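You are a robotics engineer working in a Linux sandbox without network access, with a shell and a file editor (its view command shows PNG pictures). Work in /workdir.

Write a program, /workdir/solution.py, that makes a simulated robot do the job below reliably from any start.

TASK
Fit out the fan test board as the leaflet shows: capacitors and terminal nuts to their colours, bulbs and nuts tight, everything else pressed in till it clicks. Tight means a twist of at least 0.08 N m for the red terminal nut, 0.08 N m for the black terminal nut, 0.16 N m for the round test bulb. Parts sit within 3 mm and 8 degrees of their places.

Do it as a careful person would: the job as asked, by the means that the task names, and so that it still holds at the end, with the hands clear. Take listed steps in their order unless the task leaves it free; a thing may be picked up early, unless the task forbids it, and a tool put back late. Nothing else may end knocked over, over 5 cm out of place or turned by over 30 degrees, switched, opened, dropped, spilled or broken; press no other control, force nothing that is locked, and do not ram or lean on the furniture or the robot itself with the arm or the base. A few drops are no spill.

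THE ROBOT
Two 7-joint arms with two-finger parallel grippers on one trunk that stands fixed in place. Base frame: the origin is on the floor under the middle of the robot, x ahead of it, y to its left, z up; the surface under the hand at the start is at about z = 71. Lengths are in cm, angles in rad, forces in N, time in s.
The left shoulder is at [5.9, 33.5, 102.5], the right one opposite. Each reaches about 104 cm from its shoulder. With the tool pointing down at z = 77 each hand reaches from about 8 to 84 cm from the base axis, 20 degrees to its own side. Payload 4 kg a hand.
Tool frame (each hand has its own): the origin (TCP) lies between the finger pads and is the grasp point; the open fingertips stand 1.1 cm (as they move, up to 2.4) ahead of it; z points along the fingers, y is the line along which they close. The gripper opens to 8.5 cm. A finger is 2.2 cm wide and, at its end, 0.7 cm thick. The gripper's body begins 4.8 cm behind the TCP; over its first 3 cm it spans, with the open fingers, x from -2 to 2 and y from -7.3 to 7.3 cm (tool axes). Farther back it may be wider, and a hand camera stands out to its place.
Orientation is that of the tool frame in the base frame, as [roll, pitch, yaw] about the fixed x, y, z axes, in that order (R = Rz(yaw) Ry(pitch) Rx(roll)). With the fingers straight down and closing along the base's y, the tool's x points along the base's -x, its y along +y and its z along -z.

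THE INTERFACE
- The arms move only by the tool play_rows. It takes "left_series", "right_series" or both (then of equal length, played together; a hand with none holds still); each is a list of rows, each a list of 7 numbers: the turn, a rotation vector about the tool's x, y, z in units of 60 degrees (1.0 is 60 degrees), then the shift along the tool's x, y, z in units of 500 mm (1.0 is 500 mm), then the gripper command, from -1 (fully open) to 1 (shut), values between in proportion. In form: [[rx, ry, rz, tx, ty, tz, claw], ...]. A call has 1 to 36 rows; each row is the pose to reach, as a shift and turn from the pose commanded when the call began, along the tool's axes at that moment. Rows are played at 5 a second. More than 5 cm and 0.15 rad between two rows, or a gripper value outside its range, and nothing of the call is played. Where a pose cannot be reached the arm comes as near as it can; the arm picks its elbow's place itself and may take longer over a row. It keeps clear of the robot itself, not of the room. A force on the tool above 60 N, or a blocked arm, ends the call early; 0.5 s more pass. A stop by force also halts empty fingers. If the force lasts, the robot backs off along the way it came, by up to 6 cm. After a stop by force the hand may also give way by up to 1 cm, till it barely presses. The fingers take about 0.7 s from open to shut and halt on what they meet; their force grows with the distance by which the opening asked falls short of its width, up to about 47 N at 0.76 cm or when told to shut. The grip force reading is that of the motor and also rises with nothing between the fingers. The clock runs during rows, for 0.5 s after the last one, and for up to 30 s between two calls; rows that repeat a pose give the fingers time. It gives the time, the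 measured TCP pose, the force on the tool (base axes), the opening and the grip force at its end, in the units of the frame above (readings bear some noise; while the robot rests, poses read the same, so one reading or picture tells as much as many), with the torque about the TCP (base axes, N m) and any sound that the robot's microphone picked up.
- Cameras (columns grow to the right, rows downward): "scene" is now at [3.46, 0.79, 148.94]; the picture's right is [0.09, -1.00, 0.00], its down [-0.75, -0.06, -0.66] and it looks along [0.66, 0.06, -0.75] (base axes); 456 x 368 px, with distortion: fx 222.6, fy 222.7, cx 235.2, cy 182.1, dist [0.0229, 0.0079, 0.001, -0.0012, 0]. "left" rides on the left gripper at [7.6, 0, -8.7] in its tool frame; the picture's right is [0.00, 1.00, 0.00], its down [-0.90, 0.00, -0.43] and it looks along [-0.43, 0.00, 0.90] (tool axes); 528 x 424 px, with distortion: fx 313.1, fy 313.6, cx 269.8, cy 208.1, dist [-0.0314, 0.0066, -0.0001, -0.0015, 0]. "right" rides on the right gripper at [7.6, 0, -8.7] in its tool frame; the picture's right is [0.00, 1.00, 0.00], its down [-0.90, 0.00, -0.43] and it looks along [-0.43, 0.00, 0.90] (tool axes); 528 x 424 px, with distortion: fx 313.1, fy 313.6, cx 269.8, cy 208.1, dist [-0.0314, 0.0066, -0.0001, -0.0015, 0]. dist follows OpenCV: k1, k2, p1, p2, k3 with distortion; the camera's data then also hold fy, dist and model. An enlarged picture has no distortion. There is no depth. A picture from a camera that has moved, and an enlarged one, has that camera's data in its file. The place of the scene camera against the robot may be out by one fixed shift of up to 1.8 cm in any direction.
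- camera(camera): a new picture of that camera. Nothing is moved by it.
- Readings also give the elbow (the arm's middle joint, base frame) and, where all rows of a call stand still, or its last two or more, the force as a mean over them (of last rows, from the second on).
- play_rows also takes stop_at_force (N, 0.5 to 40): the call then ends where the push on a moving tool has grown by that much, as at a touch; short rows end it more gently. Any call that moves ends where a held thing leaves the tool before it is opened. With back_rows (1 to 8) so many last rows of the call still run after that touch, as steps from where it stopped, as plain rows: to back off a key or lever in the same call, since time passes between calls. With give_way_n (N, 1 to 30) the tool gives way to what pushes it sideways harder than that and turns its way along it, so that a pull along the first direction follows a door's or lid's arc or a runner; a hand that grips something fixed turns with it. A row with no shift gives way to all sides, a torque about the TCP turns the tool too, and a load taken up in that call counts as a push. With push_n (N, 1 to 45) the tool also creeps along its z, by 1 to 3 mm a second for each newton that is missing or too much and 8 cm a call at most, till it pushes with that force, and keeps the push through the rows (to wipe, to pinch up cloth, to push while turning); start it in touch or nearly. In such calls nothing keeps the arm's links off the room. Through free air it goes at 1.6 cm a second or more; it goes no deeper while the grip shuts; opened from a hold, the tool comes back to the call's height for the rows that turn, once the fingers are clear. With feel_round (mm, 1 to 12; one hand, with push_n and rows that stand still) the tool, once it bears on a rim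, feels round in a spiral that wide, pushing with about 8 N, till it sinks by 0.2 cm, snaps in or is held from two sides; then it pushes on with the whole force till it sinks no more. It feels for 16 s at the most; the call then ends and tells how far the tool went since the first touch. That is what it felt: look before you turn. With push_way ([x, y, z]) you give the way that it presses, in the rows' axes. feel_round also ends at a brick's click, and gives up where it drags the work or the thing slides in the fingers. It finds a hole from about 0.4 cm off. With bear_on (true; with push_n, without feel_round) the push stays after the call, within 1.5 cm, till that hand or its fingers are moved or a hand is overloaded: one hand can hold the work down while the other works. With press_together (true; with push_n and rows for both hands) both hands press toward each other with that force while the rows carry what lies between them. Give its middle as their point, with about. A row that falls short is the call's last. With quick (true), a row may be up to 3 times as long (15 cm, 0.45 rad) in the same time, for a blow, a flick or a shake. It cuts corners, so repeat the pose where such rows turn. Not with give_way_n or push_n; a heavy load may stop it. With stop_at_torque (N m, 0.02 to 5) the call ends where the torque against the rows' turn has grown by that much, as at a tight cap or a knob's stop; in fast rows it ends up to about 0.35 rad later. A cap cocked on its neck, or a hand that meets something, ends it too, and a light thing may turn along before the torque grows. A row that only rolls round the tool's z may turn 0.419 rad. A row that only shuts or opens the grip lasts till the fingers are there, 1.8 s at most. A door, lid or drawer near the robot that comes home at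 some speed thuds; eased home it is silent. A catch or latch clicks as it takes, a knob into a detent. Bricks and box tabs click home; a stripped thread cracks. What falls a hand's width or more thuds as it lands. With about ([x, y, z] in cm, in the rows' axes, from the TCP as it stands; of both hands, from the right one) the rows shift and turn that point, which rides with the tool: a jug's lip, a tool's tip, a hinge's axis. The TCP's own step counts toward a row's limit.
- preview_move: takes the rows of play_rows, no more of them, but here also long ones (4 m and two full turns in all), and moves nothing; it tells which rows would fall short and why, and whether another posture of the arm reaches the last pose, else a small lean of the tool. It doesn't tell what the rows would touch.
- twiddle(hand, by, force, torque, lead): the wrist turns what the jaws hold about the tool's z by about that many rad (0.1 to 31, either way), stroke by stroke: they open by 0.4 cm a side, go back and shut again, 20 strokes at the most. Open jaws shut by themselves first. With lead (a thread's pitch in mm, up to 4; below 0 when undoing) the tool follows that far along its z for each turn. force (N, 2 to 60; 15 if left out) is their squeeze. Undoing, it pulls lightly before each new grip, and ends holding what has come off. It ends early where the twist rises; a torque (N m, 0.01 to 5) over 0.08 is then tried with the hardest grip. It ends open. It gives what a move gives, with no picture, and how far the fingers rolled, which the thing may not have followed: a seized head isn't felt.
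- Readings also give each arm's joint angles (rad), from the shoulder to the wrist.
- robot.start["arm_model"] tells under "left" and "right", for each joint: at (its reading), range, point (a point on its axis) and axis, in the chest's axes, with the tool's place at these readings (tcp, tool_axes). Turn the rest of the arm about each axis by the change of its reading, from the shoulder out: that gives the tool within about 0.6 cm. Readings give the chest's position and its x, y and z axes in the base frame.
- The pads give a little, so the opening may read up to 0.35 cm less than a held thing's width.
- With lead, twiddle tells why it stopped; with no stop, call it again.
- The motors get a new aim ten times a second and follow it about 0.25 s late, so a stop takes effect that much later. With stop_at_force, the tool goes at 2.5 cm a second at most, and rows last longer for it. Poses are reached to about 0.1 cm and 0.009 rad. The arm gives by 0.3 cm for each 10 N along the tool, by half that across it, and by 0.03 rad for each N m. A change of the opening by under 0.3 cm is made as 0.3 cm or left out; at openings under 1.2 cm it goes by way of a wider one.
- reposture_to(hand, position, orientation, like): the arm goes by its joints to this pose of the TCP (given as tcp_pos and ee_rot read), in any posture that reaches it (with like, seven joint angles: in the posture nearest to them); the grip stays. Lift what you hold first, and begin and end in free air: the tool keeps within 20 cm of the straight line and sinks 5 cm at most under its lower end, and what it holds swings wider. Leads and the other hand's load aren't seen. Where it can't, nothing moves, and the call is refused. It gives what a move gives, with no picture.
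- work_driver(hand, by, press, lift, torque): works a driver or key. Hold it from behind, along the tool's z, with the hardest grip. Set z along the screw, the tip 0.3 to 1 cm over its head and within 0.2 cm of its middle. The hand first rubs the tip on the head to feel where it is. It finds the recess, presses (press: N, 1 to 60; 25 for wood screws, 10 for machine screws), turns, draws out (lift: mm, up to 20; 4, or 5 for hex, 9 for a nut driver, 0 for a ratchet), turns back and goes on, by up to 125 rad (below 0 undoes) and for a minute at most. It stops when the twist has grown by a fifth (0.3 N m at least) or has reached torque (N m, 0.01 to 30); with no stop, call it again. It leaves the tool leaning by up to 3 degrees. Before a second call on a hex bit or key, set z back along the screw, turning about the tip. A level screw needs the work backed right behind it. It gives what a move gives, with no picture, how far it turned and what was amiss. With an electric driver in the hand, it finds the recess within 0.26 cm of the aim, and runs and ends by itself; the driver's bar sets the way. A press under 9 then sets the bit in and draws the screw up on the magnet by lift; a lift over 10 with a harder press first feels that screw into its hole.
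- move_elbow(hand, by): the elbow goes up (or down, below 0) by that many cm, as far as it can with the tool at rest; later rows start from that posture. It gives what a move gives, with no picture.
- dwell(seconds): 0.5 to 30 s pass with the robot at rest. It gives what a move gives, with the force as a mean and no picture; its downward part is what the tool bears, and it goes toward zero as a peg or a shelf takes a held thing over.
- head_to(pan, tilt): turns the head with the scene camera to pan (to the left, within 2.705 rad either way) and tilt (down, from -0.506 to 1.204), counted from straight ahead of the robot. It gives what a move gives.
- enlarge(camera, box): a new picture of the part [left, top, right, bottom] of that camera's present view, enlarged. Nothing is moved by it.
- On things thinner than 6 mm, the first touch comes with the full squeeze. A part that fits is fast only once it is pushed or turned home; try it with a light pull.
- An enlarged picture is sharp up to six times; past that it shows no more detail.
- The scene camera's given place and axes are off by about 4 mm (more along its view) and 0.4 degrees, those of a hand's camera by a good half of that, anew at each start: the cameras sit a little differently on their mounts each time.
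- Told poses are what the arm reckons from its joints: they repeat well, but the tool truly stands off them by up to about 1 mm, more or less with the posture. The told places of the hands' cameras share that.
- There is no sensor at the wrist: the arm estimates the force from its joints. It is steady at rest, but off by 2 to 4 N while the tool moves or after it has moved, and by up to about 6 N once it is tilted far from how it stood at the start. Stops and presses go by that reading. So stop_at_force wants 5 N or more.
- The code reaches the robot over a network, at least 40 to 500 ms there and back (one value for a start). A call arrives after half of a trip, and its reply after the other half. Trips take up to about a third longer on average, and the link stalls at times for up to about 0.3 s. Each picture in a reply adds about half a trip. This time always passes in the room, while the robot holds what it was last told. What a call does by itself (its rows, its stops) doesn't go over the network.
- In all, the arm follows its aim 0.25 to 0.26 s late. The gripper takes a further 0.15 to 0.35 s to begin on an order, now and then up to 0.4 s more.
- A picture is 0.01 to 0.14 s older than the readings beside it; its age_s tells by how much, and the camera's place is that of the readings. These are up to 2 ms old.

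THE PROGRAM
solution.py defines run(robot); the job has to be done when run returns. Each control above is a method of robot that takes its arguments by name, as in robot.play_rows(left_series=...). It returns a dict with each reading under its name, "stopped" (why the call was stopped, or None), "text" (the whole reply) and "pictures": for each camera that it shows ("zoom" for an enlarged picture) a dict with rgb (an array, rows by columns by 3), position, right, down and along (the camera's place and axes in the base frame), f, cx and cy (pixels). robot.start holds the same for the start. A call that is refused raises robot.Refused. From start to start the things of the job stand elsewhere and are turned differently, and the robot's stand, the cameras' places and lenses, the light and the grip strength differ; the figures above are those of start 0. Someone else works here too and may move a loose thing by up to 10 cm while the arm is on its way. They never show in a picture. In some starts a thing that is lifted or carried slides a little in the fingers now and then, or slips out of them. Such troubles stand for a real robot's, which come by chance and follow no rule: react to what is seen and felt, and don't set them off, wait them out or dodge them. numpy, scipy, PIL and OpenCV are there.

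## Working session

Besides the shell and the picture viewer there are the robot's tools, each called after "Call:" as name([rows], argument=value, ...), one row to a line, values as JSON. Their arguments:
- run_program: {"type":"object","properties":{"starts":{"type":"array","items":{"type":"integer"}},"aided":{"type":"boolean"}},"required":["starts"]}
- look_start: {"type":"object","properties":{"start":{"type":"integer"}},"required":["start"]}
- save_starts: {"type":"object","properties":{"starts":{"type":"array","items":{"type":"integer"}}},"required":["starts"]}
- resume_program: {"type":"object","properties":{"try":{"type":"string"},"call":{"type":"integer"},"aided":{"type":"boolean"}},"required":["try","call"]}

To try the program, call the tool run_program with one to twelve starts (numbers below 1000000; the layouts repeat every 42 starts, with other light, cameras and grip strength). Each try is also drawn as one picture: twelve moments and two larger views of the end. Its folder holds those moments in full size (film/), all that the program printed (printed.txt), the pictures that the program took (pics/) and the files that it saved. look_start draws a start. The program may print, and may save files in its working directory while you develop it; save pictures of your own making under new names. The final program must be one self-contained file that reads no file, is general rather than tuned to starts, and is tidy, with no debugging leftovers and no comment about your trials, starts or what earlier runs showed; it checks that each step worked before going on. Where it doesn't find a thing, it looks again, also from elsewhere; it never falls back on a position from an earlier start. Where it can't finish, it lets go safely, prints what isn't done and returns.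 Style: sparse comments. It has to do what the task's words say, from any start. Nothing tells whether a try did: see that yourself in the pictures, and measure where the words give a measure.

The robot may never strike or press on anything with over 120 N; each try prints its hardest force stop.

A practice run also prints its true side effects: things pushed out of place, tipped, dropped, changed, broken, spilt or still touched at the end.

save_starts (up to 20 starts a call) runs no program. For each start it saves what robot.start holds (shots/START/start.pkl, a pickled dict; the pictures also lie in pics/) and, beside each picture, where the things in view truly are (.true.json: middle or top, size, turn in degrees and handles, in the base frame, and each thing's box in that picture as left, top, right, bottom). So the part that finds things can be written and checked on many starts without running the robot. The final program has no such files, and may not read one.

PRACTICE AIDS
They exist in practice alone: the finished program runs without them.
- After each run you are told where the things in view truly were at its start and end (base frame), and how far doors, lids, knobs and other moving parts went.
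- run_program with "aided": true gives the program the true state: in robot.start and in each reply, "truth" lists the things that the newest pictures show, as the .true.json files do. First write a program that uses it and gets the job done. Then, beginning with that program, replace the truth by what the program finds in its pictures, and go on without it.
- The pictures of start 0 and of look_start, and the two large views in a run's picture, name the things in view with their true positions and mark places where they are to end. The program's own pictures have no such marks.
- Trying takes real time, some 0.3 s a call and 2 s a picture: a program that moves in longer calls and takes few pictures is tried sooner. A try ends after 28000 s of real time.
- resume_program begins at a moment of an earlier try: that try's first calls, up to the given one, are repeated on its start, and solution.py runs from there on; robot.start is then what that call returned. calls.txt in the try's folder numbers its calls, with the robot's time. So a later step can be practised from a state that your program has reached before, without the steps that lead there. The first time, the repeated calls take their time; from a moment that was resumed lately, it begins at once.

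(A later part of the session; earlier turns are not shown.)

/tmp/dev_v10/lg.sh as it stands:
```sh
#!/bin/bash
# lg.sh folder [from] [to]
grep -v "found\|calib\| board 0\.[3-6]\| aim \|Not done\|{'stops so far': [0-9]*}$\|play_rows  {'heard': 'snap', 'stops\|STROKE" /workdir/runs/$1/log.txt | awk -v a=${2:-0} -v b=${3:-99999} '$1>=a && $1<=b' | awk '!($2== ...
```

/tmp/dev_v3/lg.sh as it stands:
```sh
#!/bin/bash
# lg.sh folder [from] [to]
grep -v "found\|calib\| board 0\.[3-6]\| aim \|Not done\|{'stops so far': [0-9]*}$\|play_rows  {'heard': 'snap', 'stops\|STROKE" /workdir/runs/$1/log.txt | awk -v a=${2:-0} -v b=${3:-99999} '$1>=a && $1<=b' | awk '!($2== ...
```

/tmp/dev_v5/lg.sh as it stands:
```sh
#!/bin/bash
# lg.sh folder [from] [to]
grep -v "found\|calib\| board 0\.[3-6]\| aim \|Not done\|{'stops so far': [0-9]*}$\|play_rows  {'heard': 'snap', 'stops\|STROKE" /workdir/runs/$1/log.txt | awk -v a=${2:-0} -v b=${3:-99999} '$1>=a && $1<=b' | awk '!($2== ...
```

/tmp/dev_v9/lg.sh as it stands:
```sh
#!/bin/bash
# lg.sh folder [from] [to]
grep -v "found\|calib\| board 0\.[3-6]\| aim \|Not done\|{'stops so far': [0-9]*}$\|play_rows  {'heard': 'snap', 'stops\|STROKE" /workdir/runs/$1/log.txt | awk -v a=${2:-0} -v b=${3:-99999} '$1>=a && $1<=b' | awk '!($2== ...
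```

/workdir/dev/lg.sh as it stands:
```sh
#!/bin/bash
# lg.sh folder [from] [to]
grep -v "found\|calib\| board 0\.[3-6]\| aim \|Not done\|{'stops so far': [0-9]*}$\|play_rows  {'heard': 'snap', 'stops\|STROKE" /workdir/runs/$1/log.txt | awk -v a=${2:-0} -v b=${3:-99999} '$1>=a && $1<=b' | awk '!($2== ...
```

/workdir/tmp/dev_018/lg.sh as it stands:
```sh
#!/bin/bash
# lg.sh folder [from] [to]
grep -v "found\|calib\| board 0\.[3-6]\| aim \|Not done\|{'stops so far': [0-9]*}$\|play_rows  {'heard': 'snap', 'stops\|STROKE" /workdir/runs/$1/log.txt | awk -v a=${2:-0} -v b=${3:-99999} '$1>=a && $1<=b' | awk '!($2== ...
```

Call:
run_program(starts=[136,182,127,129,131,133,135,137,139,141,143,145])

```text
start 136: the program ran to its end; ended at 2139 s after 1098 calls; force stops 0; side effects: none; picture: runs/030_start136/film.png
truly, at the start (base frame, cm): fan test board middle [70.5, -11.0, 74.7], turned -90.0 degrees; white rocker module middle [66.5, -46.3, 72.9], turned -107.0 degrees; white rocker module middle [61.2, -40.1, 72.9], turned -93.0 degrees; white rocker module middle [66.0, -38.3, 72.9], turned 172.0 degrees; white rocker module middle [69.3, -56.0, 72.4], turned -82.0 degrees; cream regulator module middle [52.8, -41.5, 73.7], turned -42.0 degrees; black regulator knob middle [51.5, -31.6, 72.7], turned 72.0 degrees; red neon lens middle [61.7, -32.4, 72.6], turned 174.0 degrees; white test capacitor middle [80.0, -38.5, 72.2], turned 109.0 degrees; yellow test capacitor middle [90.1, -44.3, 72.2], turned -52.0 degrees; blue test capacitor middle [80.5, -31.2, 72.2], turned -136.0 degrees; porcelain fuse carrier middle [64.8, 27.4, 73.7], turned -90.0 degrees; porcelain fuse carrier middle [64.9, 19.4, 73.7], turned -90.0 degrees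; porcelain fuse carrier middle [59.1, 29.0, 72.9], turned -16.0 degrees; black shorting link middle [59.5, 12.0, 72.5], turned -38.0 degrees; black shorting link middle [63.7, 13.8, 72.5], turned 15.0 degrees
truly, at the end (base frame, cm): fan test board middle [70.4, -11.0, 74.7], turned -90.0 degrees; white rocker module middle [70.3, -15.7, 76.0], turned -90.0 degrees; white rocker module middle [70.3, -24.3, 76.0], turned -90.0 degrees; white rocker module middle [70.3, -20.0, 76.0], turned 90.0 degrees; white rocker module middle [70.4, -11.4, 76.0], turned 90.0 degrees; cream regulator module middle [70.4, 0.2, 76.3], turned -90.0 degrees; black regulator knob middle [70.4, 0.2, 78.0], turned 12.0 degrees; red neon lens middle [70.4, -6.0, 75.9], turned -4.0 degrees; white test capacitor middle [77.6, -11.4, 77.9], turned -137.0 degrees; yellow test capacitor middle [77.5, -15.7, 77.9], turned -120.0 degrees; blue test capacitor middle [77.5, -20.0, 77.9], turned -117.0 degrees; green test capacitor middle [77.5, -24.3, 77.9], turned 73.0 degrees; porcelain fuse carrier middle [63.1, -2.2, 77.7], turned 90.0 degrees; porcelain fuse carrier middle [63.1, -6.4, 77.8], turned -90.0 degrees; porcelain fuse carrier middle [63.2, 2.0, 77.6], turned 90.0 degrees; black shorting link middle [63.2, -11.4, 76.3], turned 90.0 degrees

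start 182: the program ran to its end; ended at 2079 s after 945 calls; force stops 0; side effects: none; picture: runs/030_start182/film.png
truly, at the start (base frame, cm): fan test board middle [60.5, -1.0, 74.7], turned -90.0 degrees; white rocker module middle [57.4, -34.5, 72.9], turned 92.0 degrees; white rocker module middle [43.8, -31.4, 72.9], turned 163.0 degrees; white rocker module middle [61.0, -28.1, 72.9], turned 82.0 degrees; white rocker module middle [45.6, -42.8, 72.9], turned -120.0 degrees; cream regulator module middle [47.7, -25.4, 73.7], turned -2.0 degrees; black regulator knob middle [50.1, -33.0, 72.7], turned 161.0 degrees; red neon lens middle [55.3, -21.6, 72.6], turned 177.0 degrees; white test capacitor middle [67.3, -29.5, 73.0], turned -36.0 degrees; yellow test capacitor middle [70.5, -34.9, 72.2], turned -47.0 degrees; blue test capacitor middle [63.3, -23.5, 73.0], turned 163.0 degrees; green test capacitor middle [70.5, -21.6, 72.2], turned -38.0 degrees; porcelain fuse carrier middle [54.7, 37.5, 73.7], turned -90.0 degrees; porcelain fuse carrier middle [52.3, 32.1, 73.0], turned 45.0 degrees; porcelain fuse carrier middle [43.6, 16.1, 72.6], turned -90.0 degrees; black shorting link middle [46.2, 39.0, 73.6], turned -90.0 degrees
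truly, at the end (base frame, cm): fan test board middle [60.5, -1.0, 74.7], turned -90.0 degrees; white rocker module middle [60.5, -1.4, 76.0], turned 90.0 degrees; white rocker module middle [60.5, -10.0, 76.0], turned 90.0 degrees; white rocker module middle [60.5, -5.7, 76.0], turned -90.0 degrees; white rocker module middle [60.5, -14.3, 76.0], turned -90.0 degrees; cream regulator module middle [60.4, 10.2, 76.3], turned -90.0 degrees; black regulator knob middle [60.4, 10.2, 78.0], turned -33.0 degrees; red neon lens middle [60.5, 4.0, 75.9], turned -61.0 degrees; white test capacitor middle [67.7, -1.4, 77.9], turned 169.0 degrees; yellow test capacitor middle [67.7, -5.7, 77.9], turned -40.0 degrees; blue test capacitor middle [67.7, -10.0, 77.9], turned -162.0 degrees; green test capacitor middle [67.7, -14.3, 77.9], turned -109.0 degrees; porcelain fuse carrier middle [53.3, 3.6, 77.7], turned 90.0 degrees; porcelain fuse carrier middle [53.3, 12.0, 77.7], turned 90.0 degrees; porcelain fuse carrier middle [53.3, 7.8, 77.6], turned 90.0 degrees; black shorting link middle [53.3, -1.4, 76.3], turned -89.0 degrees

start 127: the program ran to its end; ended at 2088 s after 1022 calls; force stops 0; side effects: none; picture: runs/030_start127/film.png
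truly, at the start (base frame, cm): fan test board middle [70.5, 4.0, 74.7], turned -90.0 degrees; white rocker module middle [52.6, -6.2, 72.1], turned -64.0 degrees; white rocker module middle [65.0, -24.3, 72.9], turned -68.0 degrees; white rocker module middle [52.2, -30.7, 72.9], turned 135.0 degrees; white rocker module middle [59.2, -36.6, 72.9], turned -20.0 degrees; cream regulator module middle [53.7, -12.9, 73.5], turned 25.0 degrees; black regulator knob middle [72.1, -23.1, 72.7], turned 79.0 degrees; red neon lens middle [52.6, -24.6, 72.6], turned 81.0 degrees; white test capacitor middle [79.5, -19.9, 72.6], turned -51.0 degrees; yellow test capacitor middle [74.4, -35.5, 73.0], turned 178.0 degrees; blue test capacitor middle [86.7, -28.6, 72.2], turned 101.0 degrees; green test capacitor middle [86.4, -20.4, 72.2], turned -13.0 degrees; porcelain fuse carrier middle [63.3, 38.4, 72.9], turned 107.0 degrees; porcelain fuse carrier middle [61.5, 28.2, 72.8], turned -164.0 degrees; porcelain fuse carrier middle [52.6, 34.2, 72.8], turned 151.0 degrees; black shorting link middle [52.2, 27.2, 72.5], turned 161.0 degrees
truly, at the end (base frame, cm): fan test board middle [70.3, 4.0, 74.7], turned -90.0 degrees; white rocker module middle [70.3, -5.0, 76.0], turned -90.0 degrees; white rocker module middle [70.3, 3.6, 76.0], turned 90.0 degrees; white rocker module middle [70.3, -9.3, 76.0], turned 90.0 degrees; white rocker module middle [70.3, -0.7, 76.0], turned -90.0 degrees; cream regulator module middle [70.4, 15.2, 76.3], turned 90.0 degrees; black regulator knob middle [70.4, 15.2, 78.0], turned 4.0 degrees; red neon lens middle [70.4, 9.0, 75.9], turned -26.0 degrees; white test capacitor middle [77.5, 3.6, 77.9], turned -112.0 degrees; yellow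 test capacitor middle [77.5, -0.7, 78.0], turned -63.0 degrees; blue test capacitor middle [77.5, -5.0, 77.9], turned -90.0 degrees; green test capacitor middle [77.5, -9.3, 77.9], turned -106.0 degrees; porcelain fuse carrier middle [63.2, 8.7, 77.7], turned -90.0 degrees; porcelain fuse carrier middle [63.2, 12.9, 77.7], turned 90.0 degrees; porcelain fuse carrier middle [63.2, 17.1, 77.7], turned 90.0 degrees; black shorting link middle [63.1, 3.7, 76.3], turned 90.0 degrees

start 129: the program ran to its end; ended at 2096 s after 1044 calls; force stops 0; side effects: none; picture: runs/030_start129/film.png
truly, at the start (base frame, cm): fan test board middle [70.5, -1.0, 74.7], turned -90.0 degrees; white rocker module middle [63.6, -26.3, 72.9], turned -79.0 degrees; white rocker module middle [56.9, -26.2, 72.9], turned -6.0 degrees; white rocker module middle [67.1, -34.2, 72.9], turned -95.0 degrees; white rocker module middle [70.1, -41.1, 72.9], turned 11.0 degrees; cream regulator module middle [52.3, -16.6, 73.4], turned 37.0 degrees; black regulator knob middle [61.6, -34.1, 72.7], turned -127.0 degrees; red neon lens middle [51.7, -29.7, 72.6], turned 70.0 degrees; white test capacitor middle [88.2, -29.3, 72.2], turned 0.0 degrees; yellow test capacitor middle [73.3, -31.4, 73.0], turned 120.0 degrees; blue test capacitor middle [79.4, -33.4, 72.6], turned 54.0 degrees; green test capacitor middle [81.6, -19.5, 72.2], turned 2.0 degrees; porcelain fuse carrier middle [64.7, 37.5, 73.7], turned -90.0 degrees; porcelain fuse carrier middle [52.1, 20.6, 72.8], turned -176.0 degrees; porcelain fuse carrier middle [61.6, 22.3, 72.8], turned 142.0 degrees; black shorting link middle [53.4, 36.9, 72.5], turned 130.0 degrees
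truly, at the end (base frame, cm): fan test board middle [70.4, -1.0, 74.7], turned -90.0 degrees; white rocker module middle [70.4, -10.0, 76.0], turned -90.0 degrees; white rocker module middle [70.4, -5.7, 76.0], turned -90.0 degrees; white rocker module middle [70.5, -14.3, 76.0], turned -90.0 degrees; white rocker module middle [70.4, -1.4, 76.0], turned 90.0 degrees; cream regulator module middle [70.3, 10.2, 76.3], turned 90.0 degrees; black regulator knob middle [70.3, 10.2, 78.0], turned -158.0 degrees; red neon lens middle [70.4, 4.0, 75.9], turned -27.0 degrees; white test capacitor middle [77.6, -1.3, 77.9], turned 108.0 degrees; yellow test capacitor middle [77.6, -5.6, 77.9], turned -153.0 degrees; blue test capacitor middle [77.6, -9.9, 77.9], turned 132.0 degrees; green test capacitor middle [77.7, -14.2, 77.9], turned -142.0 degrees; porcelain fuse carrier middle [63.2, 3.6, 77.7], turned -90.0 degrees; porcelain fuse carrier middle [63.1, 12.0, 77.8], turned 90.0 degrees; porcelain fuse carrier middle [63.2, 7.8, 77.7], turned -90.0 degrees; black shorting link middle [63.2, -5.7, 76.3], turned 90.0 degrees

start 131: the program ran to its end; ended at 2356 s after 941 calls; force stops 0; side effects: none; picture: runs/030_start131/film.png
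truly, at the start (base frame, cm): fan test board middle [65.5, 9.0, 74.7], turned -90.0 degrees; white rocker module middle [53.6, -11.1, 72.9], turned -133.0 degrees; white rocker module middle [50.9, -18.3, 72.9], turned 144.0 degrees; white rocker module middle [60.4, -10.0, 72.9], turned 81.0 degrees; white rocker module middle [47.0, -34.0, 72.9], turned -127.0 degrees; cream regulator module middle [46.7, -8.1, 73.6], turned -145.0 degrees; black regulator knob middle [48.9, -1.4, 71.9], turned -17.0 degrees; red neon lens middle [58.7, -27.2, 72.6], turned 71.0 degrees; white test capacitor middle [81.7, -12.5, 72.2], turned -37.0 degrees; yellow test capacitor middle [78.2, -12.9, 72.2], turned 160.0 degrees; blue test capacitor middle [69.1, -24.5, 73.0], turned 56.0 degrees; green test capacitor middle [75.7, -25.1, 72.2], turned -159.0 degrees; porcelain fuse carrier middle [56.3, 49.2, 73.0], turned 87.0 degrees; porcelain fuse carrier middle [56.1, 40.1, 72.9], turned 147.0 degrees; porcelain fuse carrier middle [48.0, 21.4, 72.0], turned 106.0 degrees; black shorting link middle [51.2, 49.0, 73.6], turned -90.0 degrees
truly, at the end (base frame, cm): fan test board middle [65.5, 9.0, 74.7], turned -90.0 degrees; white rocker module middle [65.4, -4.3, 76.0], turned 90.0 degrees; white rocker module middle [65.5, 4.3, 76.0], turned 89.0 degrees; white rocker module middle [65.5, 8.6, 76.0], turned -90.0 degrees; white rocker module middle [65.4, 0.0, 76.0], turned -90.0 degrees; cream regulator module middle [65.5, 20.2, 76.3], turned 90.0 degrees; black regulator knob middle [65.5, 20.2, 78.0], turned -121.0 degrees; red neon lens middle [65.5, 14.0, 75.9], turned 149.0 degrees; white test capacitor middle [72.7, 8.6, 78.0], turned 129.0 degrees; yellow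 test capacitor middle [72.7, 4.3, 77.9], turned -56.0 degrees; blue test capacitor middle [72.6, 0.0, 77.9], turned 34.0 degrees; green test capacitor middle [72.6, -4.3, 77.9], turned 46.0 degrees; porcelain fuse carrier middle [58.4, 22.0, 77.6], turned 90.0 degrees; porcelain fuse carrier middle [58.3, 17.8, 77.7], turned 90.0 degrees; porcelain fuse carrier middle [58.3, 13.6, 77.7], turned -90.0 degrees; black shorting link middle [58.3, 8.6, 76.3], turned 90.0 degrees

start 133: the program ran to its end; ended at 2223 s after 1127 calls; force stops 0; side effects: none; picture: runs/030_start133/film.png
truly, at the start (base frame, cm): fan test board middle [55.5, -11.0, 74.7], turned -90.0 degrees; white rocker module middle [47.7, -30.6, 72.9], turned 174.0 degrees; white rocker module middle [55.2, -30.8, 72.9], turned 44.0 degrees; white rocker module middle [47.6, -49.0, 72.9], turned -74.0 degrees; white rocker module middle [40.5, -53.8, 72.9], turned -87.0 degrees; cream regulator module middle [43.6, -43.1, 73.7], turned -76.0 degrees; black regulator knob middle [37.1, -20.3, 71.9], turned -172.0 degrees; red neon lens middle [54.3, -36.5, 72.6], turned 110.0 degrees; white test capacitor middle [61.6, -40.4, 73.0], turned -154.0 degrees; yellow test capacitor middle [70.3, -35.4, 72.2], turned -1.0 degrees; blue test capacitor middle [71.1, -46.8, 72.2], turned -105.0 degrees; green test capacitor middle [58.3, -51.1, 73.0], turned -36.0 degrees; porcelain fuse carrier middle [44.0, 28.6, 72.9], turned -60.0 degrees; porcelain fuse carrier middle [43.3, 10.8, 72.8], turned -105.0 degrees; porcelain fuse carrier middle [50.4, 12.4, 73.7], turned -86.0 degrees; black shorting link middle [37.1, 17.7, 72.5], turned -154.0 degrees
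truly, at the end (base frame, cm): fan test board middle [55.3, -10.9, 74.7], turned -90.0 degrees; white rocker module middle [55.3, -19.9, 76.0], turned 90.0 degrees; white rocker module middle [55.3, -11.3, 76.0], turned -90.0 degrees; white rocker module middle [55.3, -24.2, 76.0], turned -91.0 degrees; white rocker module middle [55.3, -15.6, 76.0], turned 90.0 degrees; cream regulator module middle [55.4, 0.3, 76.3], turned -90.0 degrees; black regulator knob middle [55.4, 0.3, 78.0], turned 136.0 degrees; red neon lens middle [55.4, -5.9, 75.9], turned -46.0 degrees; white test capacitor middle [62.5, -11.3, 77.9], turned -162.0 degrees; yellow test capacitor middle [62.5, -15.6, 77.9], turned -45.0 degrees; blue test capacitor middle [62.5, -19.9, 77.9], turned -45.0 degrees; green test capacitor middle [62.5, -24.2, 77.9], turned -12.0 degrees; porcelain fuse carrier middle [48.2, 2.1, 77.7], turned -90.0 degrees; porcelain fuse carrier middle [48.2, -2.1, 77.7], turned -90.0 degrees; porcelain fuse carrier middle [48.2, -6.3, 77.7], turned -90.0 degrees; black shorting link middle [48.1, -11.3, 76.3], turned -90.0 degrees

start 135: the program ran to its end; ended at 2066 s after 975 calls; force stops 0; side effects: none; picture: runs/030_start135/film.png
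truly, at the start (base frame, cm): fan test board middle [65.5, -1.0, 74.7], turned -90.0 degrees; white rocker module middle [47.9, -10.5, 72.1], turned -115.0 degrees; white rocker module middle [61.3, -32.7, 72.9], turned -72.0 degrees; white rocker module middle [46.5, -17.2, 72.6], turned 90.0 degrees; white rocker module middle [51.2, -44.9, 72.7], turned -90.0 degrees; cream regulator module middle [49.8, -24.8, 73.7], turned -57.0 degrees; black regulator knob middle [57.7, -27.8, 72.7], turned -133.0 degrees; red neon lens middle [60.3, -39.5, 72.6], turned -77.0 degrees; white test capacitor middle [75.7, -32.3, 72.2], turned -179.0 degrees; yellow test capacitor middle [69.4, -29.7, 73.0], turned 101.0 degrees; blue test capacitor middle [68.6, -25.2, 73.0], turned -160.0 degrees; green test capacitor middle [76.9, -26.8, 72.2], turned -44.0 degrees; porcelain fuse carrier middle [59.7, 37.5, 73.7], turned -90.0 degrees; porcelain fuse carrier middle [59.7, 29.5, 73.7], turned -90.0 degrees; porcelain fuse carrier middle [51.7, 21.6, 72.8], turned 133.0 degrees; black shorting link middle [46.3, 32.7, 72.5], turned 170.0 degrees
truly, at the end (base frame, cm): fan test board middle [65.4, -1.0, 74.7], turned -90.0 degrees; white rocker module middle [65.4, -10.0, 76.0], turned -90.0 degrees; white rocker module middle [65.4, -1.4, 76.0], turned -90.0 degrees; white rocker module middle [65.4, -5.7, 76.0], turned -90.0 degrees; white rocker module middle [65.4, -14.3, 76.0], turned -90.0 degrees; cream regulator module middle [65.4, 10.2, 76.3], turned -90.0 degrees; black regulator knob middle [65.4, 10.2, 78.0], turned 45.0 degrees; red neon lens middle [65.4, 4.0, 75.9], turned 62.0 degrees; white test capacitor middle [72.6, -1.4, 77.9], turned -106.0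 degrees; yellow test capacitor middle [72.6, -5.7, 77.9], turned -170.0 degrees; blue test capacitor middle [72.6, -10.0, 77.9], turned 25.0 degrees; green test capacitor middle [72.6, -14.3, 77.9], turned -60.0 degrees; porcelain fuse carrier middle [58.2, 3.6, 77.7], turned 90.0 degrees; porcelain fuse carrier middle [58.2, 7.8, 77.7], turned -90.0 degrees; porcelain fuse carrier middle [58.2, 12.0, 77.7], turned 90.0 degrees; black shorting link middle [58.2, -5.7, 76.3], turned 90.0 degrees

start 137: the program ran to its end; ended at 2260 s after 1013 calls; force stops 0; side effects: none; picture: runs/030_start137/film.png
truly, at the start (base frame, cm): fan test board middle [55.5, -1.0, 74.7], turned -90.0 degrees; white rocker module middle [36.6, -34.0, 72.9], turned 150.0 degrees; white rocker module middle [49.9, -30.7, 72.9], turned 9.0 degrees; white rocker module middle [43.8, -35.4, 72.9], turned -78.0 degrees; white rocker module middle [40.0, -43.5, 72.9], turned -94.0 degrees; cream regulator module middle [40.6, -23.8, 73.7], turned 81.0 degrees; black regulator knob middle [49.9, -36.3, 72.7], turned 100.0 degrees; red neon lens middle [54.6, -30.7, 72.6], turned 47.0 degrees; white test capacitor middle [61.8, -35.2, 73.0], turned 30.0 degrees; yellow test capacitor middle [59.2, -22.2, 74.1], turned -90.0 degrees; blue test capacitor middle [70.8, -29.6, 72.2], turned -48.0 degrees; green test capacitor middle [69.8, -33.9, 72.2], turned -53.0 degrees; porcelain fuse carrier middle [44.0, 36.7, 72.8], turned 91.0 degrees; porcelain fuse carrier middle [50.6, 30.4, 73.7], turned -88.0 degrees; porcelain fuse carrier middle [50.9, 22.4, 73.7], turned -88.0 degrees; black shorting link middle [38.0, 12.2, 71.7], turned 68.0 degrees
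truly, at the end (base frame, cm): fan test board middle [55.5, -1.0, 74.7], turned -90.0 degrees; white rocker module middle [55.4, -14.3, 76.0], turned -91.0 degrees; white rocker module middle [55.5, -5.7, 76.0], turned -90.0 degrees; white rocker module middle [55.5, -1.4, 76.0], turned 90.0 degrees; white rocker module middle [55.5, -10.0, 76.0], turned -91.0 degrees; cream regulator module middle [55.6, 10.2, 76.3], turned 90.0 degrees; black regulator knob middle [55.6, 10.2, 78.0], turned -19.0 degrees; red neon lens middle [55.5, 4.0, 75.9], turned -41.0 degrees; white test capacitor middle [62.7, -1.5, 77.9], turned -86.0 degrees; yellow test capacitor middle [62.7, -5.8, 77.9], turned 105.0 degrees; blue test capacitor middle [62.7, -10.1, 78.0], turned 86.0 degrees; green test capacitor middle [62.6, -14.4, 77.9], turned -87.0 degrees; porcelain fuse carrier middle [48.4, 12.0, 77.7], turned 90.0 degrees; porcelain fuse carrier middle [48.4, 7.8, 77.7], turned -90.0 degrees; porcelain fuse carrier middle [48.4, 3.6, 77.7], turned 90.0 degrees; black shorting link middle [48.3, -1.4, 76.3], turned 90.0 degrees

start 139: the program ran to its end; ended at 2114 s after 1002 calls; force stops 0; side effects: none; picture: runs/030_start139/film.png
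truly, at the start (base frame, cm): fan test board middle [70.5, -1.0, 74.7], turned -90.0 degrees; white rocker module middle [68.2, -38.9, 72.9], turned -84.0 degrees; white rocker module middle [53.2, -10.3, 72.1], turned -177.0 degrees; white rocker module middle [71.8, -26.7, 72.9], turned 103.0 degrees; white rocker module middle [59.6, -42.0, 72.9], turned 164.0 degrees; cream regulator module middle [54.5, -20.8, 73.7], turned 134.0 degrees; black regulator knob middle [60.5, -29.5, 72.7], turned 33.0 degrees; red neon lens middle [67.2, -29.0, 72.6], turned 85.0 degrees; white test capacitor middle [72.5, -32.2, 73.0], turned -74.0 degrees; yellow test capacitor middle [80.5, -25.2, 72.2], turned 88.0 degrees; blue test capacitor middle [85.2, -20.8, 72.2], turned 7.0 degrees; green test capacitor middle [78.7, -20.8, 72.7], turned 32.0 degrees; porcelain fuse carrier middle [60.0, 39.0, 72.9], turned -43.0 degrees; porcelain fuse carrier middle [51.7, 39.6, 72.8], turned 177.0 degrees; porcelain fuse carrier middle [64.7, 21.5, 73.7], turned -90.0 degrees; black shorting link middle [54.9, 10.9, 71.7], turned -149.0 degrees
truly, at the end (base frame, cm): fan test board middle [70.4, -1.0, 74.7], turned -90.0 degrees; white rocker module middle [70.3, -10.0, 76.0], turned -90.0 degrees; white rocker module middle [70.3, -5.7, 76.0], turned -90.0 degrees; white rocker module middle [70.3, -14.3, 76.0], turned 90.0 degrees; white rocker module middle [70.3, -1.4, 76.0], turned 90.0 degrees; cream regulator module middle [70.4, 10.2, 76.3], turned 90.0 degrees; black regulator knob middle [70.4, 10.2, 78.0], turned 47.0 degrees; red neon lens middle [70.4, 4.0, 75.9], turned 40.0 degrees; white test capacitor middle [77.6, -1.4, 77.9], turned 35.0 degrees; yellow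 test capacitor middle [77.5, -5.7, 77.9], turned -50.0 degrees; blue test capacitor middle [77.5, -10.0, 77.9], turned -60.0 degrees; green test capacitor middle [77.5, -14.3, 78.0], turned -165.0 degrees; porcelain fuse carrier middle [63.2, 12.0, 77.7], turned -90.0 degrees; porcelain fuse carrier middle [63.2, 7.8, 77.6], turned -90.0 degrees; porcelain fuse carrier middle [63.2, 3.6, 77.7], turned 90.0 degrees; black shorting link middle [63.1, -5.7, 76.3], turned -90.0 degrees

start 141: the program ran to its end; ended at 1917 s after 1018 calls; force stops 0; side effects: none; picture: runs/030_start141/film.png
truly, at the start (base frame, cm): fan test board middle [70.5, -6.0, 74.7], turned -90.0 degrees; white rocker module middle [69.1, -26.4, 72.9], turned 103.0 degrees; white rocker module middle [68.0, -37.8, 72.9], turned -32.0 degrees; white rocker module middle [60.6, -44.2, 72.9], turned 79.0 degrees; white rocker module middle [61.8, -49.3, 72.9], turned -86.0 degrees; cream regulator module middle [52.8, -19.9, 72.9], turned -76.0 degrees; black regulator knob middle [55.7, -30.8, 72.7], turned 48.0 degrees; red neon lens middle [70.5, -31.5, 72.6], turned -132.0 degrees; white test capacitor middle [84.3, -39.9, 72.2], turned 20.0 degrees; yellow test capacitor middle [75.5, -37.7, 73.0], turned 102.0 degrees; blue test capacitor middle [74.2, -45.8, 74.1], turned -90.0 degrees; green test capacitor middle [80.5, -32.1, 72.2], turned -24.0 degrees; porcelain fuse carrier middle [60.8, 13.5, 72.8], turned -107.0 degrees; porcelain fuse carrier middle [64.5, 22.1, 72.8], turned -81.0 degrees; porcelain fuse carrier middle [54.8, 10.1, 72.5], turned -86.0 degrees; black shorting link middle [57.9, 34.2, 73.6], turned -86.0 degrees
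truly, at the end (base frame, cm): fan test board middle [70.4, -6.0, 74.7], turned -90.0 degrees; white rocker module middle [70.4, -6.4, 76.0], turned 90.0 degrees; white rocker module middle [70.4, -10.7, 76.0], turned 90.0 degrees; white rocker module middle [70.4, -15.0, 76.0], turned -90.0 degrees; white rocker module middle [70.5, -19.3, 76.0], turned -89.0 degrees; cream regulator module middle [70.3, 5.2, 76.3], turned -90.0 degrees; black regulator knob middle [70.3, 5.2, 78.0], turned -28.0 degrees; red neon lens middle [70.4, -1.0, 75.9], turned -106.0 degrees; white test capacitor middle [77.6, -6.3, 78.0], turned -15.0 degrees; yellow test capacitor middle [77.6, -10.6, 77.9], turned -72.0 degrees; blue test capacitor middle [77.6, -14.9, 77.9], turned 44.0 degrees; green test capacitor middle [77.6, -19.2, 78.1], turned -105.0 degrees; porcelain fuse carrier middle [63.2, 2.8, 77.6], turned -90.0 degrees; porcelain fuse carrier middle [63.2, -1.4, 77.7], turned -90.0 degrees; porcelain fuse carrier middle [63.2, 7.0, 77.7], turned 90.0 degrees; black shorting link middle [63.2, -6.4, 76.3], turned 91.0 degrees

start 143: the program ran to its end; ended at 2420 s after 1200 calls; force stops 0; side effects: none; picture: runs/030_start143/film.png
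truly, at the start (base frame, cm): fan test board middle [70.5, -6.0, 74.7], turned -90.0 degrees; white rocker module middle [51.6, -42.3, 72.9], turned -175.0 degrees; white rocker module middle [51.5, -36.4, 72.9], turned 152.0 degrees; white rocker module middle [61.6, -30.5, 72.9], turned -6.0 degrees; white rocker module middle [65.2, -46.6, 72.9], turned -173.0 degrees; cream regulator module middle [55.1, -22.3, 73.4], turned -171.0 degrees; black regulator knob middle [60.5, -35.7, 72.7], turned -74.0 degrees; red neon lens middle [59.7, -43.9, 72.6], turned 39.0 degrees; white test capacitor middle [73.7, -34.2, 73.0], turned 89.0 degrees; yellow test capacitor middle [80.2, -41.4, 72.2], turned -73.0 degrees; blue test capacitor middle [85.5, -25.1, 72.2], turned -105.0 degrees; green test capacitor middle [80.3, -32.0, 72.2], turned 64.0 degrees; porcelain fuse carrier middle [65.1, 32.7, 73.7], turned -91.0 degrees; porcelain fuse carrier middle [61.4, 21.9, 72.8], turned -48.0 degrees; porcelain fuse carrier middle [54.8, 23.0, 72.8], turned 104.0 degrees; black shorting link middle [55.7, 33.3, 73.6], turned 178.0 degrees
truly, at the end (base frame, cm): fan test board middle [70.0, -6.1, 74.7], turned -89.0 degrees; white rocker module middle [70.2, -15.1, 76.0], turned 92.0 degrees; white rocker module middle [70.3, -19.4, 76.0], turned 91.0 degrees; white rocker module middle [70.1, -10.8, 76.0], turned 91.0 degrees; white rocker module middle [70.0, -6.5, 76.0], turned 91.0 degrees; cream regulator module middle [69.7, 5.1, 76.3], turned 91.0 degrees; black regulator knob middle [69.7, 5.1, 78.0], turned -74.0 degrees; red neon lens middle [69.9, -1.1, 75.9], turned 4.0 degrees; white test capacitor middle [77.2, -6.3, 77.9], turned 102.0 degrees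; yellow test capacitor middle [77.3, -10.6, 77.9], turned -160.0 degrees; blue test capacitor middle [77.4, -14.9, 77.9], turned 62.0 degrees; green test capacitor middle [77.5, -19.2, 77.9], turned -119.0 degrees; porcelain fuse carrier middle [62.7, -1.7, 77.7], turned 91.0 degrees; porcelain fuse carrier middle [62.5, 6.7, 77.7], turned -89.0 degrees; porcelain fuse carrier middle [62.6, 2.5, 77.7], turned 91.0 degrees; black shorting link middle [62.8, -6.7, 76.3], turned 91.0 degrees

start 145: the program ran to its end; ended at 2315 s after 906 calls; force stops 0; side effects: none; picture: runs/030_start145/film.png
truly, at the start (base frame, cm): fan test board middle [60.5, 4.0, 74.7], turned -90.0 degrees; white rocker module middle [57.4, -18.9, 72.9], turned -124.0 degrees; white rocker module middle [56.2, -23.4, 73.3], turned -90.0 degrees; white rocker module middle [52.0, -29.6, 72.9], turned 161.0 degrees; white rocker module middle [58.0, -37.8, 72.9], turned 93.0 degrees; cream regulator module middle [47.0, -20.4, 73.7], turned 13.0 degrees; black regulator knob middle [43.8, -10.9, 71.9], turned 106.0 degrees; red neon lens middle [42.9, -29.1, 72.6], turned -149.0 degrees; white test capacitor middle [62.6, -17.4, 73.0], turned -164.0 degrees; yellow test capacitor middle [69.9, -25.4, 72.2], turned 104.0 degrees; blue test capacitor middle [73.6, -16.1, 72.2], turned 140.0 degrees; green test capacitor middle [73.8, -35.4, 72.2], turned -85.0 degrees; porcelain fuse carrier middle [44.0, 27.3, 72.8], turned -152.0 degrees; porcelain fuse carrier middle [43.2, 33.8, 72.8], turned -76.0 degrees; porcelain fuse carrier middle [50.3, 35.0, 72.9], turned 122.0 degrees; black shorting link middle [46.2, 44.0, 73.6], turned -90.0 degrees
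truly, at the end (base frame, cm): fan test board middle [60.5, 4.0, 74.7], turned -90.0 degrees; white rocker module middle [60.5, -5.0, 76.0], turned 90.0 degrees; white rocker module middle [60.5, 3.6, 76.0], turned 90.0 degrees; white rocker module middle [60.5, -0.7, 76.0], turned 90.0 degrees; white rocker module middle [60.5, -9.3, 76.0], turned -90.0 degrees; cream regulator module middle [60.5, 15.2, 76.3], turned 90.0 degrees; black regulator knob middle [60.5, 15.2, 78.0], turned -130.0 degrees; red neon lens middle [60.5, 9.0, 75.9], turned 76.0 degrees; white test capacitor middle [67.7, 3.6, 77.9], turned -4.0 degrees; yellow test capacitor middle [67.7, -0.7, 77.9], turned 120.0 degrees; blue test capacitor middle [67.7, -5.0, 77.9], turned -135.0 degrees; green test capacitor middle [67.7, -9.3, 77.9], turned -44.0 degrees; porcelain fuse carrier middle [53.3, 12.8, 77.7], turned -90.0 degrees; porcelain fuse carrier middle [53.3, 8.6, 77.7], turned -90.0 degrees; porcelain fuse carrier middle [53.3, 17.0, 77.7], turned -90.0 degrees; black shorting link middle [53.3, 3.6, 76.3], turned -90.0 degrees
```

```bash
cd /workdir; for r in runs/030_*; do echo "== $r $(grep -c . $r/printed.txt)"; grep -E "SETBACK|Not done|Traceback|nudge|> shift|RELAXED|SWUNG|blocked|passed its limit|UNWIND|REFUSED|board moved|PULL rose 0\.[3-9]" $r/log.txt | cut -c1-110; grep SCREWED $r/log.txt | awk '{printf "%s/%s ", $(NF-1), $NF} END{print ""}'; done
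```

```text
== runs/030_start127 0
  746.5  > shift right 4.5 w 4.6 (array([ 86.2, -28.5,  73.8]), 'tilt', 30) 0.5
39.31/True 38.07/True 18.85/True 18.88/True 
== runs/030_start129 0
  787.3 SETBACK the blue capacitor is not where it was
  796.5   board moved [ 0.02 -0.09  0.  ] [ 0.  -0.   0.1]
  862.6  > shift right 2.7 w 2.4 (array([ 81.1, -20.3,  74.2]), 'tilt', 18) 0.5
40.49/True 40.57/True 18.67/True 18.64/True 
== runs/030_start131 0
  453.4 SETBACK the rocker slipped
  469.5   board moved [0.11 0.05 0.02] [-0.   0.  -0.1]
  726.1  > shift right 2.5 w 4.6 (array([ 77.8, -12.8,  73.7]), 'tilt', 15) 0.5
 1352.5 SETBACK the fuse slipped
 1370.9   board moved [-0.26  0.08 -0.01] [ 0.   0.  -0.1]
37.97/True 40.42/True 18.33/True 18.43/True 
== runs/030_start133 0
  454.1 SETBACK the regulator slipped
 1058.6  > shift left 2.4 w 3.2 (array([39.4, 27.1, 74.4]), 'tilt', 5) 0.5
 1192.1 SETBACK the fuse does not go in
 1194.2   PULL rose 0.53 [-0.8 -1.  -4.4]
 1256.2 SETBACK the fuse does not go in
 1333.5 SETBACK the fuse is not in its place
40.08/True 38.06/True 17.27/True 17.99/True 
== runs/030_start135 0
  128.2 SETBACK the rocker is not where it was
  452.8 SETBACK the regulator slipped
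  473.1   board moved [0.08 0.02 0.  ] [ 0. -0.  0.]
  733.9 SETBACK the yellow capacitor slipped
  746.9   board moved [0.12 0.06 0.03] [0.  0.  0.2]
37.97/True 37.77/True 19.2/True 18.68/True 
== runs/030_start136 0
  577.0  > shift right 2.8 w 4.6 (array([ 80. , -38.5,  73.8]), 'tilt', 15) 0.5
  706.5  > shift right 1.3 w 2.4 (array([ 80.7, -31. ,  74. ]), 'tilt', 18) 0.5
  790.6  > shift right 3.3 w 4.6 (array([ 84.7, -53.7,  74. ]), 'tilt', 31) 0.5
  822.4  > shift right 0.5 w 2.4 (array([ 62.5, -43.3,  74.3]), 'tilt', 0) 0.5
  876.3 SETBACK the green capacitor does not go in
  878.6   PULL rose 0.54 [ 0.3 -0.2 -1.7]
  909.4 SETBACK the green capacitor does not go in
  911.7   PULL rose 0.47 [-0.3 -0.4 -2. ]
  939.5   board moved [-0.05 -0.2  -0.02] [ 0.   0.  -0.1]
41.27/True 41.24/True 18.79/True 18.53/True 
== runs/030_start137 0
  708.7 SETBACK the yellow capacitor is not where it was
  721.9   board moved [ 0.09 -0.11  0.04] [ 0. -0.  0.]
 1274.0 SETBACK the link slipped
41.6/True 38.1/True 17.95/True 16.97/True 
== runs/030_start139 0
40.05/True 40.51/True 18.64/True 18.84/True 
== runs/030_start141 0
 1643.7  > shift left 0.7 w 4.5 (array([64.2, 28.4, 74.9]), 'tilt', 15) 0.5
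40.73/True 38.03/True 18.43/True 18.65/True 
== runs/030_start143 0
  516.4 SETBACK the regulator does not stand as it should
  657.8 SETBACK the regulator does not go in
  684.0   board moved [-0.35  0.03  0.  ] [0.  0.  1.4]
  814.1  > shift right 5.9 w 2.6 (array([ 60.2, -43.7,  74.4]), 'tilt', 0) 0.5
 1175.1  > shift right 2.8 w 4.6 (array([ 80.3, -31.8,  73.7]), 'tilt', 15) 0.5
40.78/True 38.04/True 18.53/True 18.3/True 
== runs/030_start145 0
41.22/True 39.18/True 18.24/True 17.47/True 
== runs/030_start182 0
37.6/True 38.05/True 18.34/True 17.59/True 
```

View /workdir/runs/030_start143/film.png

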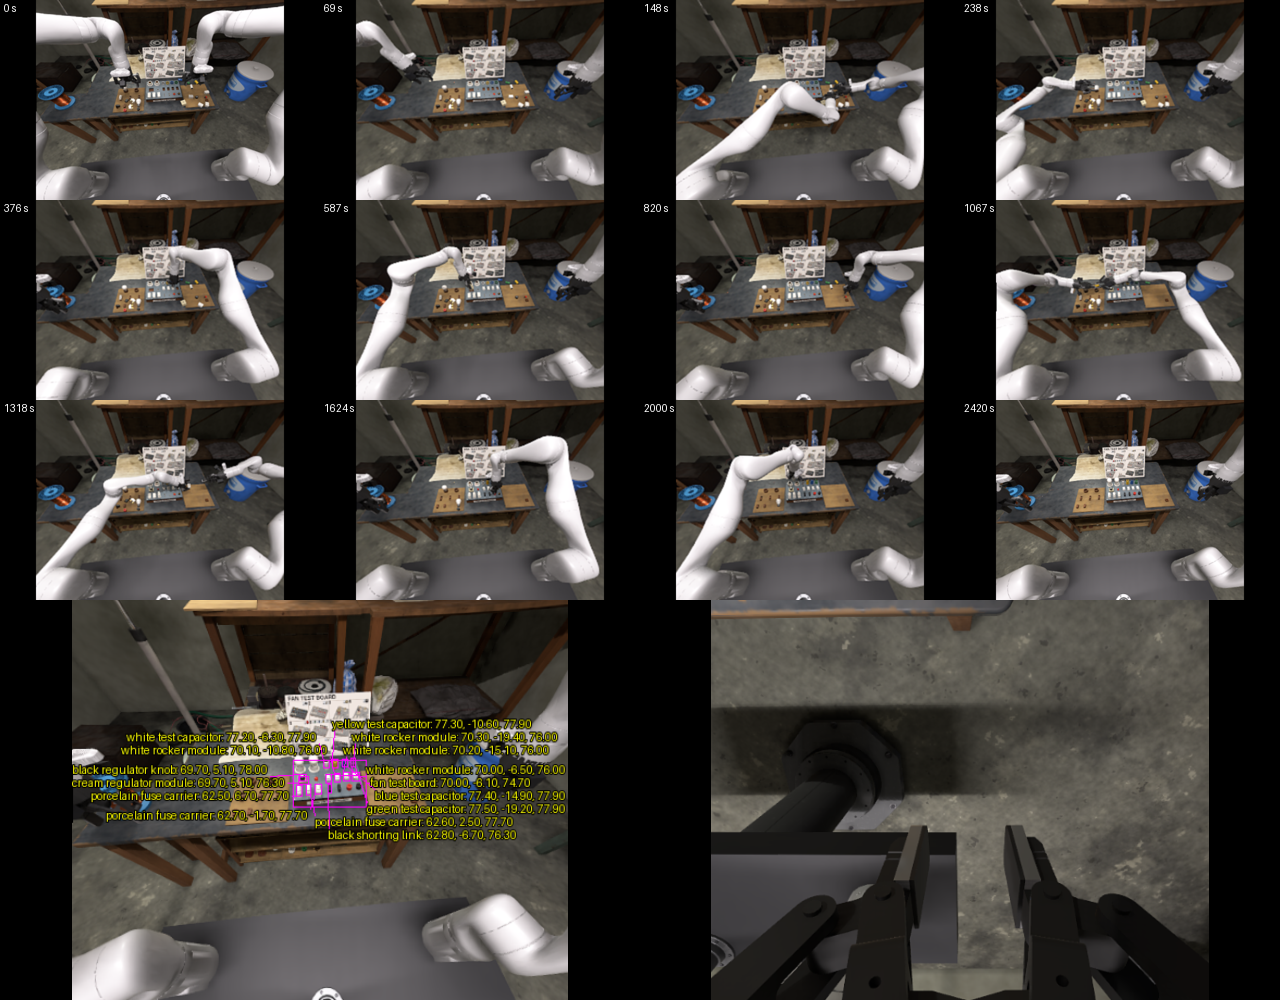

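```bash
cd /workdir && W=150 dev/lg.sh 030_start143 420 730 | cut -c1-150; echo; grep -n -E "green capacitor" runs/030_start141/log.txt | cut -c1-160 | tail -5
```

```text
 428.6 > insert right 1.4 w 4.0 ([ 70.5, -20.1, 78.6]), 'tilt', 15) 0.5
 441.4 TOUCH rocker -0.62 of 1.1 [-0.01 -0.03]
 443.6 PUSHED rocker [ 0.01 -0.04 -0.14] 0.49 True [-5.2 -1.6 25.3]
 449.0 ===== 4 regulator at (0.0, 11.2) on the board cpu 51 real 643
 449.0 > pick left 2.1 w 4.0 ([ 54.5, -22. , 74.7]), 'tilt', 22) 0.5
 458.4 sees 0.52 [0.09 0.05]
 465.0 in hand 0.42 new new [-1.6 4.3 -3.6] [-0.22 -0.01 0.21] [ 0.3 -2.1 -0.7] SLID
 466.9 > insert left 1.0 w 4.0 ([70.5, 5.8, 78.5]), 'tilt', 17) 0.5
 478.4 TOUCH regulator -0.66 of 1.1 [ 0.04 -0.05]
 480.6 PUSHED regulator [ 0.12 -0.06 0.35] 2.48 False [-4.2 2.6 24.8]
 489.1 board 0.72 [ 0.02 -0.07 0.01] -0.0
 494.2 thumb touches -0.32 expected 0.0
 496.4 THUMB regulator left -15 35 [-0.02 -0.16 -0.47] False [-3.3 -1.7 33.9]
 498.7 THUMB regulator left -15 45 [-0.04 -0.19 -0.49] False [-3.6 0.3 45.2]
 513.5 BAD WIDTH 4.72 4.4
 516.4 SETBACK the regulator does not stand as it should
 530.1 mat left 0.62 0 [0. 0.]
 530.1 inspect [70.49 5.2 71.01] missing []
 530.1 > pick right 4.3 w 4.0 ([70.4, 4. , 79.3]), 'tilt', 24) 0.5
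 542.1 sees 0.41 [0.01 0.06]
 550.1 in hand 0.54 new new [-2.3 8.2 8.1] [-0.2 0. 0.5] [ 0. 0.3 -0. ] SLID
 552.8 > hand over left 3.5 w 4.0 0.5
 566.3 taker sees 0.07 [-0.19 0.01 -0.1 ]
 580.8 in hand 0.06 new new [ 2.4 5. -13.7] [-0.04 -0. -0.06] [-0.1 -0.2 0.1] 
 580.8 > insert left 1.4 w 4.0 ([70.5, 5.8, 78.2]), 'tilt', 15) 0.5
 587.5 board 0.7 [-0.23 -0.12 -0.03] 0.1
 593.7 TOUCH regulator 1.31 of 1.1 [ 0.17 -0.04]
 604.7 FELT 0.26 [-0.12 0.08]
 611.5 TOUCH regulator 0.27 of 1.1 [-0.02 -0.02]
 628.7 ! left play_rows {'the left tool went since the first touch': [-0.55, 0.03, -0.04]}
 631.0 FELT 0.23 [-0.55 -0.03]
 637.3 TOUCH regulator 0.16 of 1.1 [-0.07 -0.13]
 654.5 ! left play_rows {'the left tool went since the first touch': [-0.34, -0.46, 0.0]}
 656.8 FELT 0.2 [-0.43 -0.57]
 657.8 SETBACK the regulator does not go in
 658.6 > set down left 0.4 w 4.0 ([53. , 0.3, 74.8]), 'tilt', 15) 0.5
 684.0 board moved [-0.35 0.03 0. ] [0. 0. 1.4]
 684.0 inspect [52.43 -0.09 71. ] missing []
 684.0 > pick right 4.8 w 4.0 ([54. , 0.9, 75.4]), 'tilt', 14) 0.5
 690.7 sees 0.73 [0.13 0.01]
 699.4 > hand over left 4.5 w 4.4 0.5
 715.7 taker sees 0.66 [ 0.02 -0.07 0.05]

172:  705.2 ===== 10 green capacitor at (7.2, -13.3) on the board cpu 60 real 961
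182:  730.5   TOUCH green capacitor -0.48 of 1.3 [0.02 0.05]
185:  743.5   PUSHED green capacitor [0.08 0.08 0.05] 3.34 True [ 2.2  1.5 23.2]
```

```bash
cd /workdir && W=150 dev/lg.sh 030_start133 1090 1420 | grep -v "went since"; echo; W=150 dev/lg.sh 030_start136 780 990 | grep -v "went since"
```

```text
 1093.8 sees 0.65 [0.1 0.02]
 1102.1 > hand over left 3.5 w 2.0 0.5
 1119.1 taker sees 0.72 [-0.04 0.05 -0.01]
 1131.4 > insert left 1.9 w 2.0 ([48.3, 2. , 79.5]), 'tilt', 0) 0.5
 1140.2 TOUCH fuse 0.53 of 1.1 [-0.01 0.02]
 1152.0 FELT -0.02 [-0.41 0.08]
 1157.8 TOUCH fuse 0.48 of 1.1 [ 0.04 -0.02]
 1177.3 FELT 0.45 [-0.01 0. ]
 1182.9 TOUCH fuse 0.44 of 1.1 [ 0.02 -0.03]
 1191.1 FELT -0.15 [-0.29 0.11]
 1192.1 SETBACK the fuse does not go in
 1194.2 PULL rose 0.53 [-0.8 -1. -4.4]
 1195.0 > insert left 1.1 w 2.0 ([48.7, 2. , 79.5]), 'tilt', 0) 0.5
 1206.9 TOUCH fuse 0.44 of 1.1 [-0.02 -0.01]
 1216.6 FELT -0.24 [-0.23 -0.12]
 1222.3 TOUCH fuse 0.42 of 1.1 [-0.09 0. ]
 1229.9 FELT -0.2 [-0.3 -0.09]
 1235.8 TOUCH fuse 0.43 of 1.1 [0.02 0.04]
 1255.2 FELT 0.4 [ 0.49 -0.28]
 1256.2 SETBACK the fuse does not go in
 1284.6 inspect [37.97 -6.16 71.01] missing []
 1284.6 > pick left 2.6 w 4.6 ([37.8, -4.7, 74.3]), 'tilt', 32) 0.5
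 1296.2 sees 0.3 [0.08 0.01]
 1303.4 in hand 0.18 new new [-1.8 -0.1 -0.2] [-0.23 -0. 0.47] [-0.1 -0.1 0.2] SLID
 1305.1 > insert left 1.4 w 4.6 ([48.3, 2.6, 80. ]), 'tilt', 15) 0.5
 1311.1 in hand 0.18 None None [0.65 0.66] [5.1] [ 0.02 -0. 0.03] [-0.1 0. 0.1] 
 1312.9 in hand 0.15 None None [0.67 0.67] [5.2] [-0.01 -0.01 -0.02] [-0. 0. -0.] 
 1317.9 TOUCH fuse -0.6 of 1.1 [-0.01 -0.01]
 1320.1 PUSHED fuse [ 0.06 -0.02 0.3 ] 0.55 False [-1.8 0.4 24.3]
 1322.2 in hand 0.11 touched touched [0.67 0.67] [2.4] [-0. 0.01 -0.02] [ 0.1 0.1 -0.1] 
 1331.9 thumb touches -0.94 expected 0.32
 1333.5 SETBACK the fuse is not in its place
 1344.3 mat left 0.57 0 [0. 0.]
 1344.3 inspect [48.31 2.06 71. ] missing []
 1344.3 > pick left 6.1 w 4.6 ([47.4, 9.2, 74.3]), 'tilt', 1) 0.3
 1351.2 sees 0.44 [0.03 0.02]
 1360.3 > hand over right 4.5 w 1.2 0.5
 1375.0 taker sees 0.43 [ 0.02 -0.15 0.01]
 1389.5 in hand 0.17 new new [ 1.9 2. -0.6] [0.03 0.04 0.03] [ 0. -0.1 0.2] 
 1389.5 > insert right 2.2 w 1.2 ([48.3, 2.1, 80.9]), 'tilt', 0) 0.5
 1401.4 TOUCH fuse 0.13 of 1.1 [-0.01 -0.06]
 1412.7 FELT -0.53 [-0.52 0.02]
 1415.0 PUSHED fuse [-0.35 -0.02 0.11] 1.06 True [-3.1 -3. 24.5]
 1419.8 ===== 14 link at (-7.2, -0.4) on the board cpu 92 real 2133
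 1419.8 > pick right 3.3 w 3.2 ([37.7, 18.1, 74.5]), 'tilt', 3) 0.5

 783.6 TOUCH blue capacitor -0.75 of 1.3 [ 0.16 -0.05]
 785.8 PUSHED blue capacitor [ 0.24 -0.06 0.01] 1.73 True [-2.1 5.5 23.4]
 790.6 ===== 10 green capacitor at (7.2, -13.3) on the board cpu 69 real 1006
 790.6 ways [(8.5, 'green capacitor'), (7.8, 'green capacitor')]
 790.6 > shift right 3.3 w 4.6 ([ 84.7, -53.7, 74. ]), 'tilt', 31) 0.5
 803.4 sees 0.62 [0.15 0.08]
 812.5 > set down right 1.4 w 4.6 ([ 62.9, -42.9, 74.6]), 'tilt', 0) 0.5
 822.4 ways [(6.8, 'green capacitor'), (5.0, 'green capacitor')]
 822.4 > shift right 0.5 w 2.4 ([ 62.5, -43.3, 74.3]), 'tilt', 0) 0.5
 827.0 FAITH green capacitor 0.5 -1.9
 827.0 sees 0.38 [0.36 0.04]
 827.0 > pick right 5.6 w 2.4 ([ 62.3, -44.8, 74.4]), 'tilt', 43) 0.5
 834.2 sees 0.53 [0.03 0.01]
 842.4 > insert right 4.5 w 2.4 ([ 76.5, -25.5, 80. ]), 'tilt', 45) 0.5
 857.3 TOUCH green capacitor -1.33 of 1.3 [0.08 0.13]
 865.8 TOUCH green capacitor -1.38 of 1.3 [0.07 0.04]
 874.9 TOUCH green capacitor -1.32 of 1.3 [ 0.03 -0.04]
 876.3 SETBACK the green capacitor does not go in
 878.6 PULL rose 0.54 [ 0.3 -0.2 -1.7]
 879.4 > insert right 4.3 w 2.4 ([ 77.4, -25.6, 80. ]), 'tilt', 45) 0.5
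 890.2 TOUCH green capacitor -1.34 of 1.3 [0.03 0.04]
 899.0 TOUCH green capacitor -1.33 of 1.3 [ 0.02 -0.01]
 908.0 TOUCH green capacitor -1.35 of 1.3 [0.01 0.04]
 909.4 SETBACK the green capacitor does not go in
 911.7 PULL rose 0.47 [-0.3 -0.4 -2. ]
 911.7 > set down right 1.3 w 2.4 ([51.4, 1.8, 73.8]), 'tilt', 45) 0.5
 939.5 board moved [-0.05 -0.2 -0.02] [ 0. 0. -0.1]
 939.5 inspect [52.54 0.07 71.03] missing []
 939.5 > pick left 3.7 w 2.4 ([51.8, 1. , 73.8]), 'tilt', 12) 0.5
 947.1 sees 0.71 [0.09 0.01]
 955.7 > hand over right 3.2 w 2.4 0.5
 971.7 taker sees 0.71 [0.1 0.06 0.06]
 987.7 > insert right 0.8 w 2.4 ([ 77.5, -24.5, 80.5]), 'tilt', 14) 0.5
```

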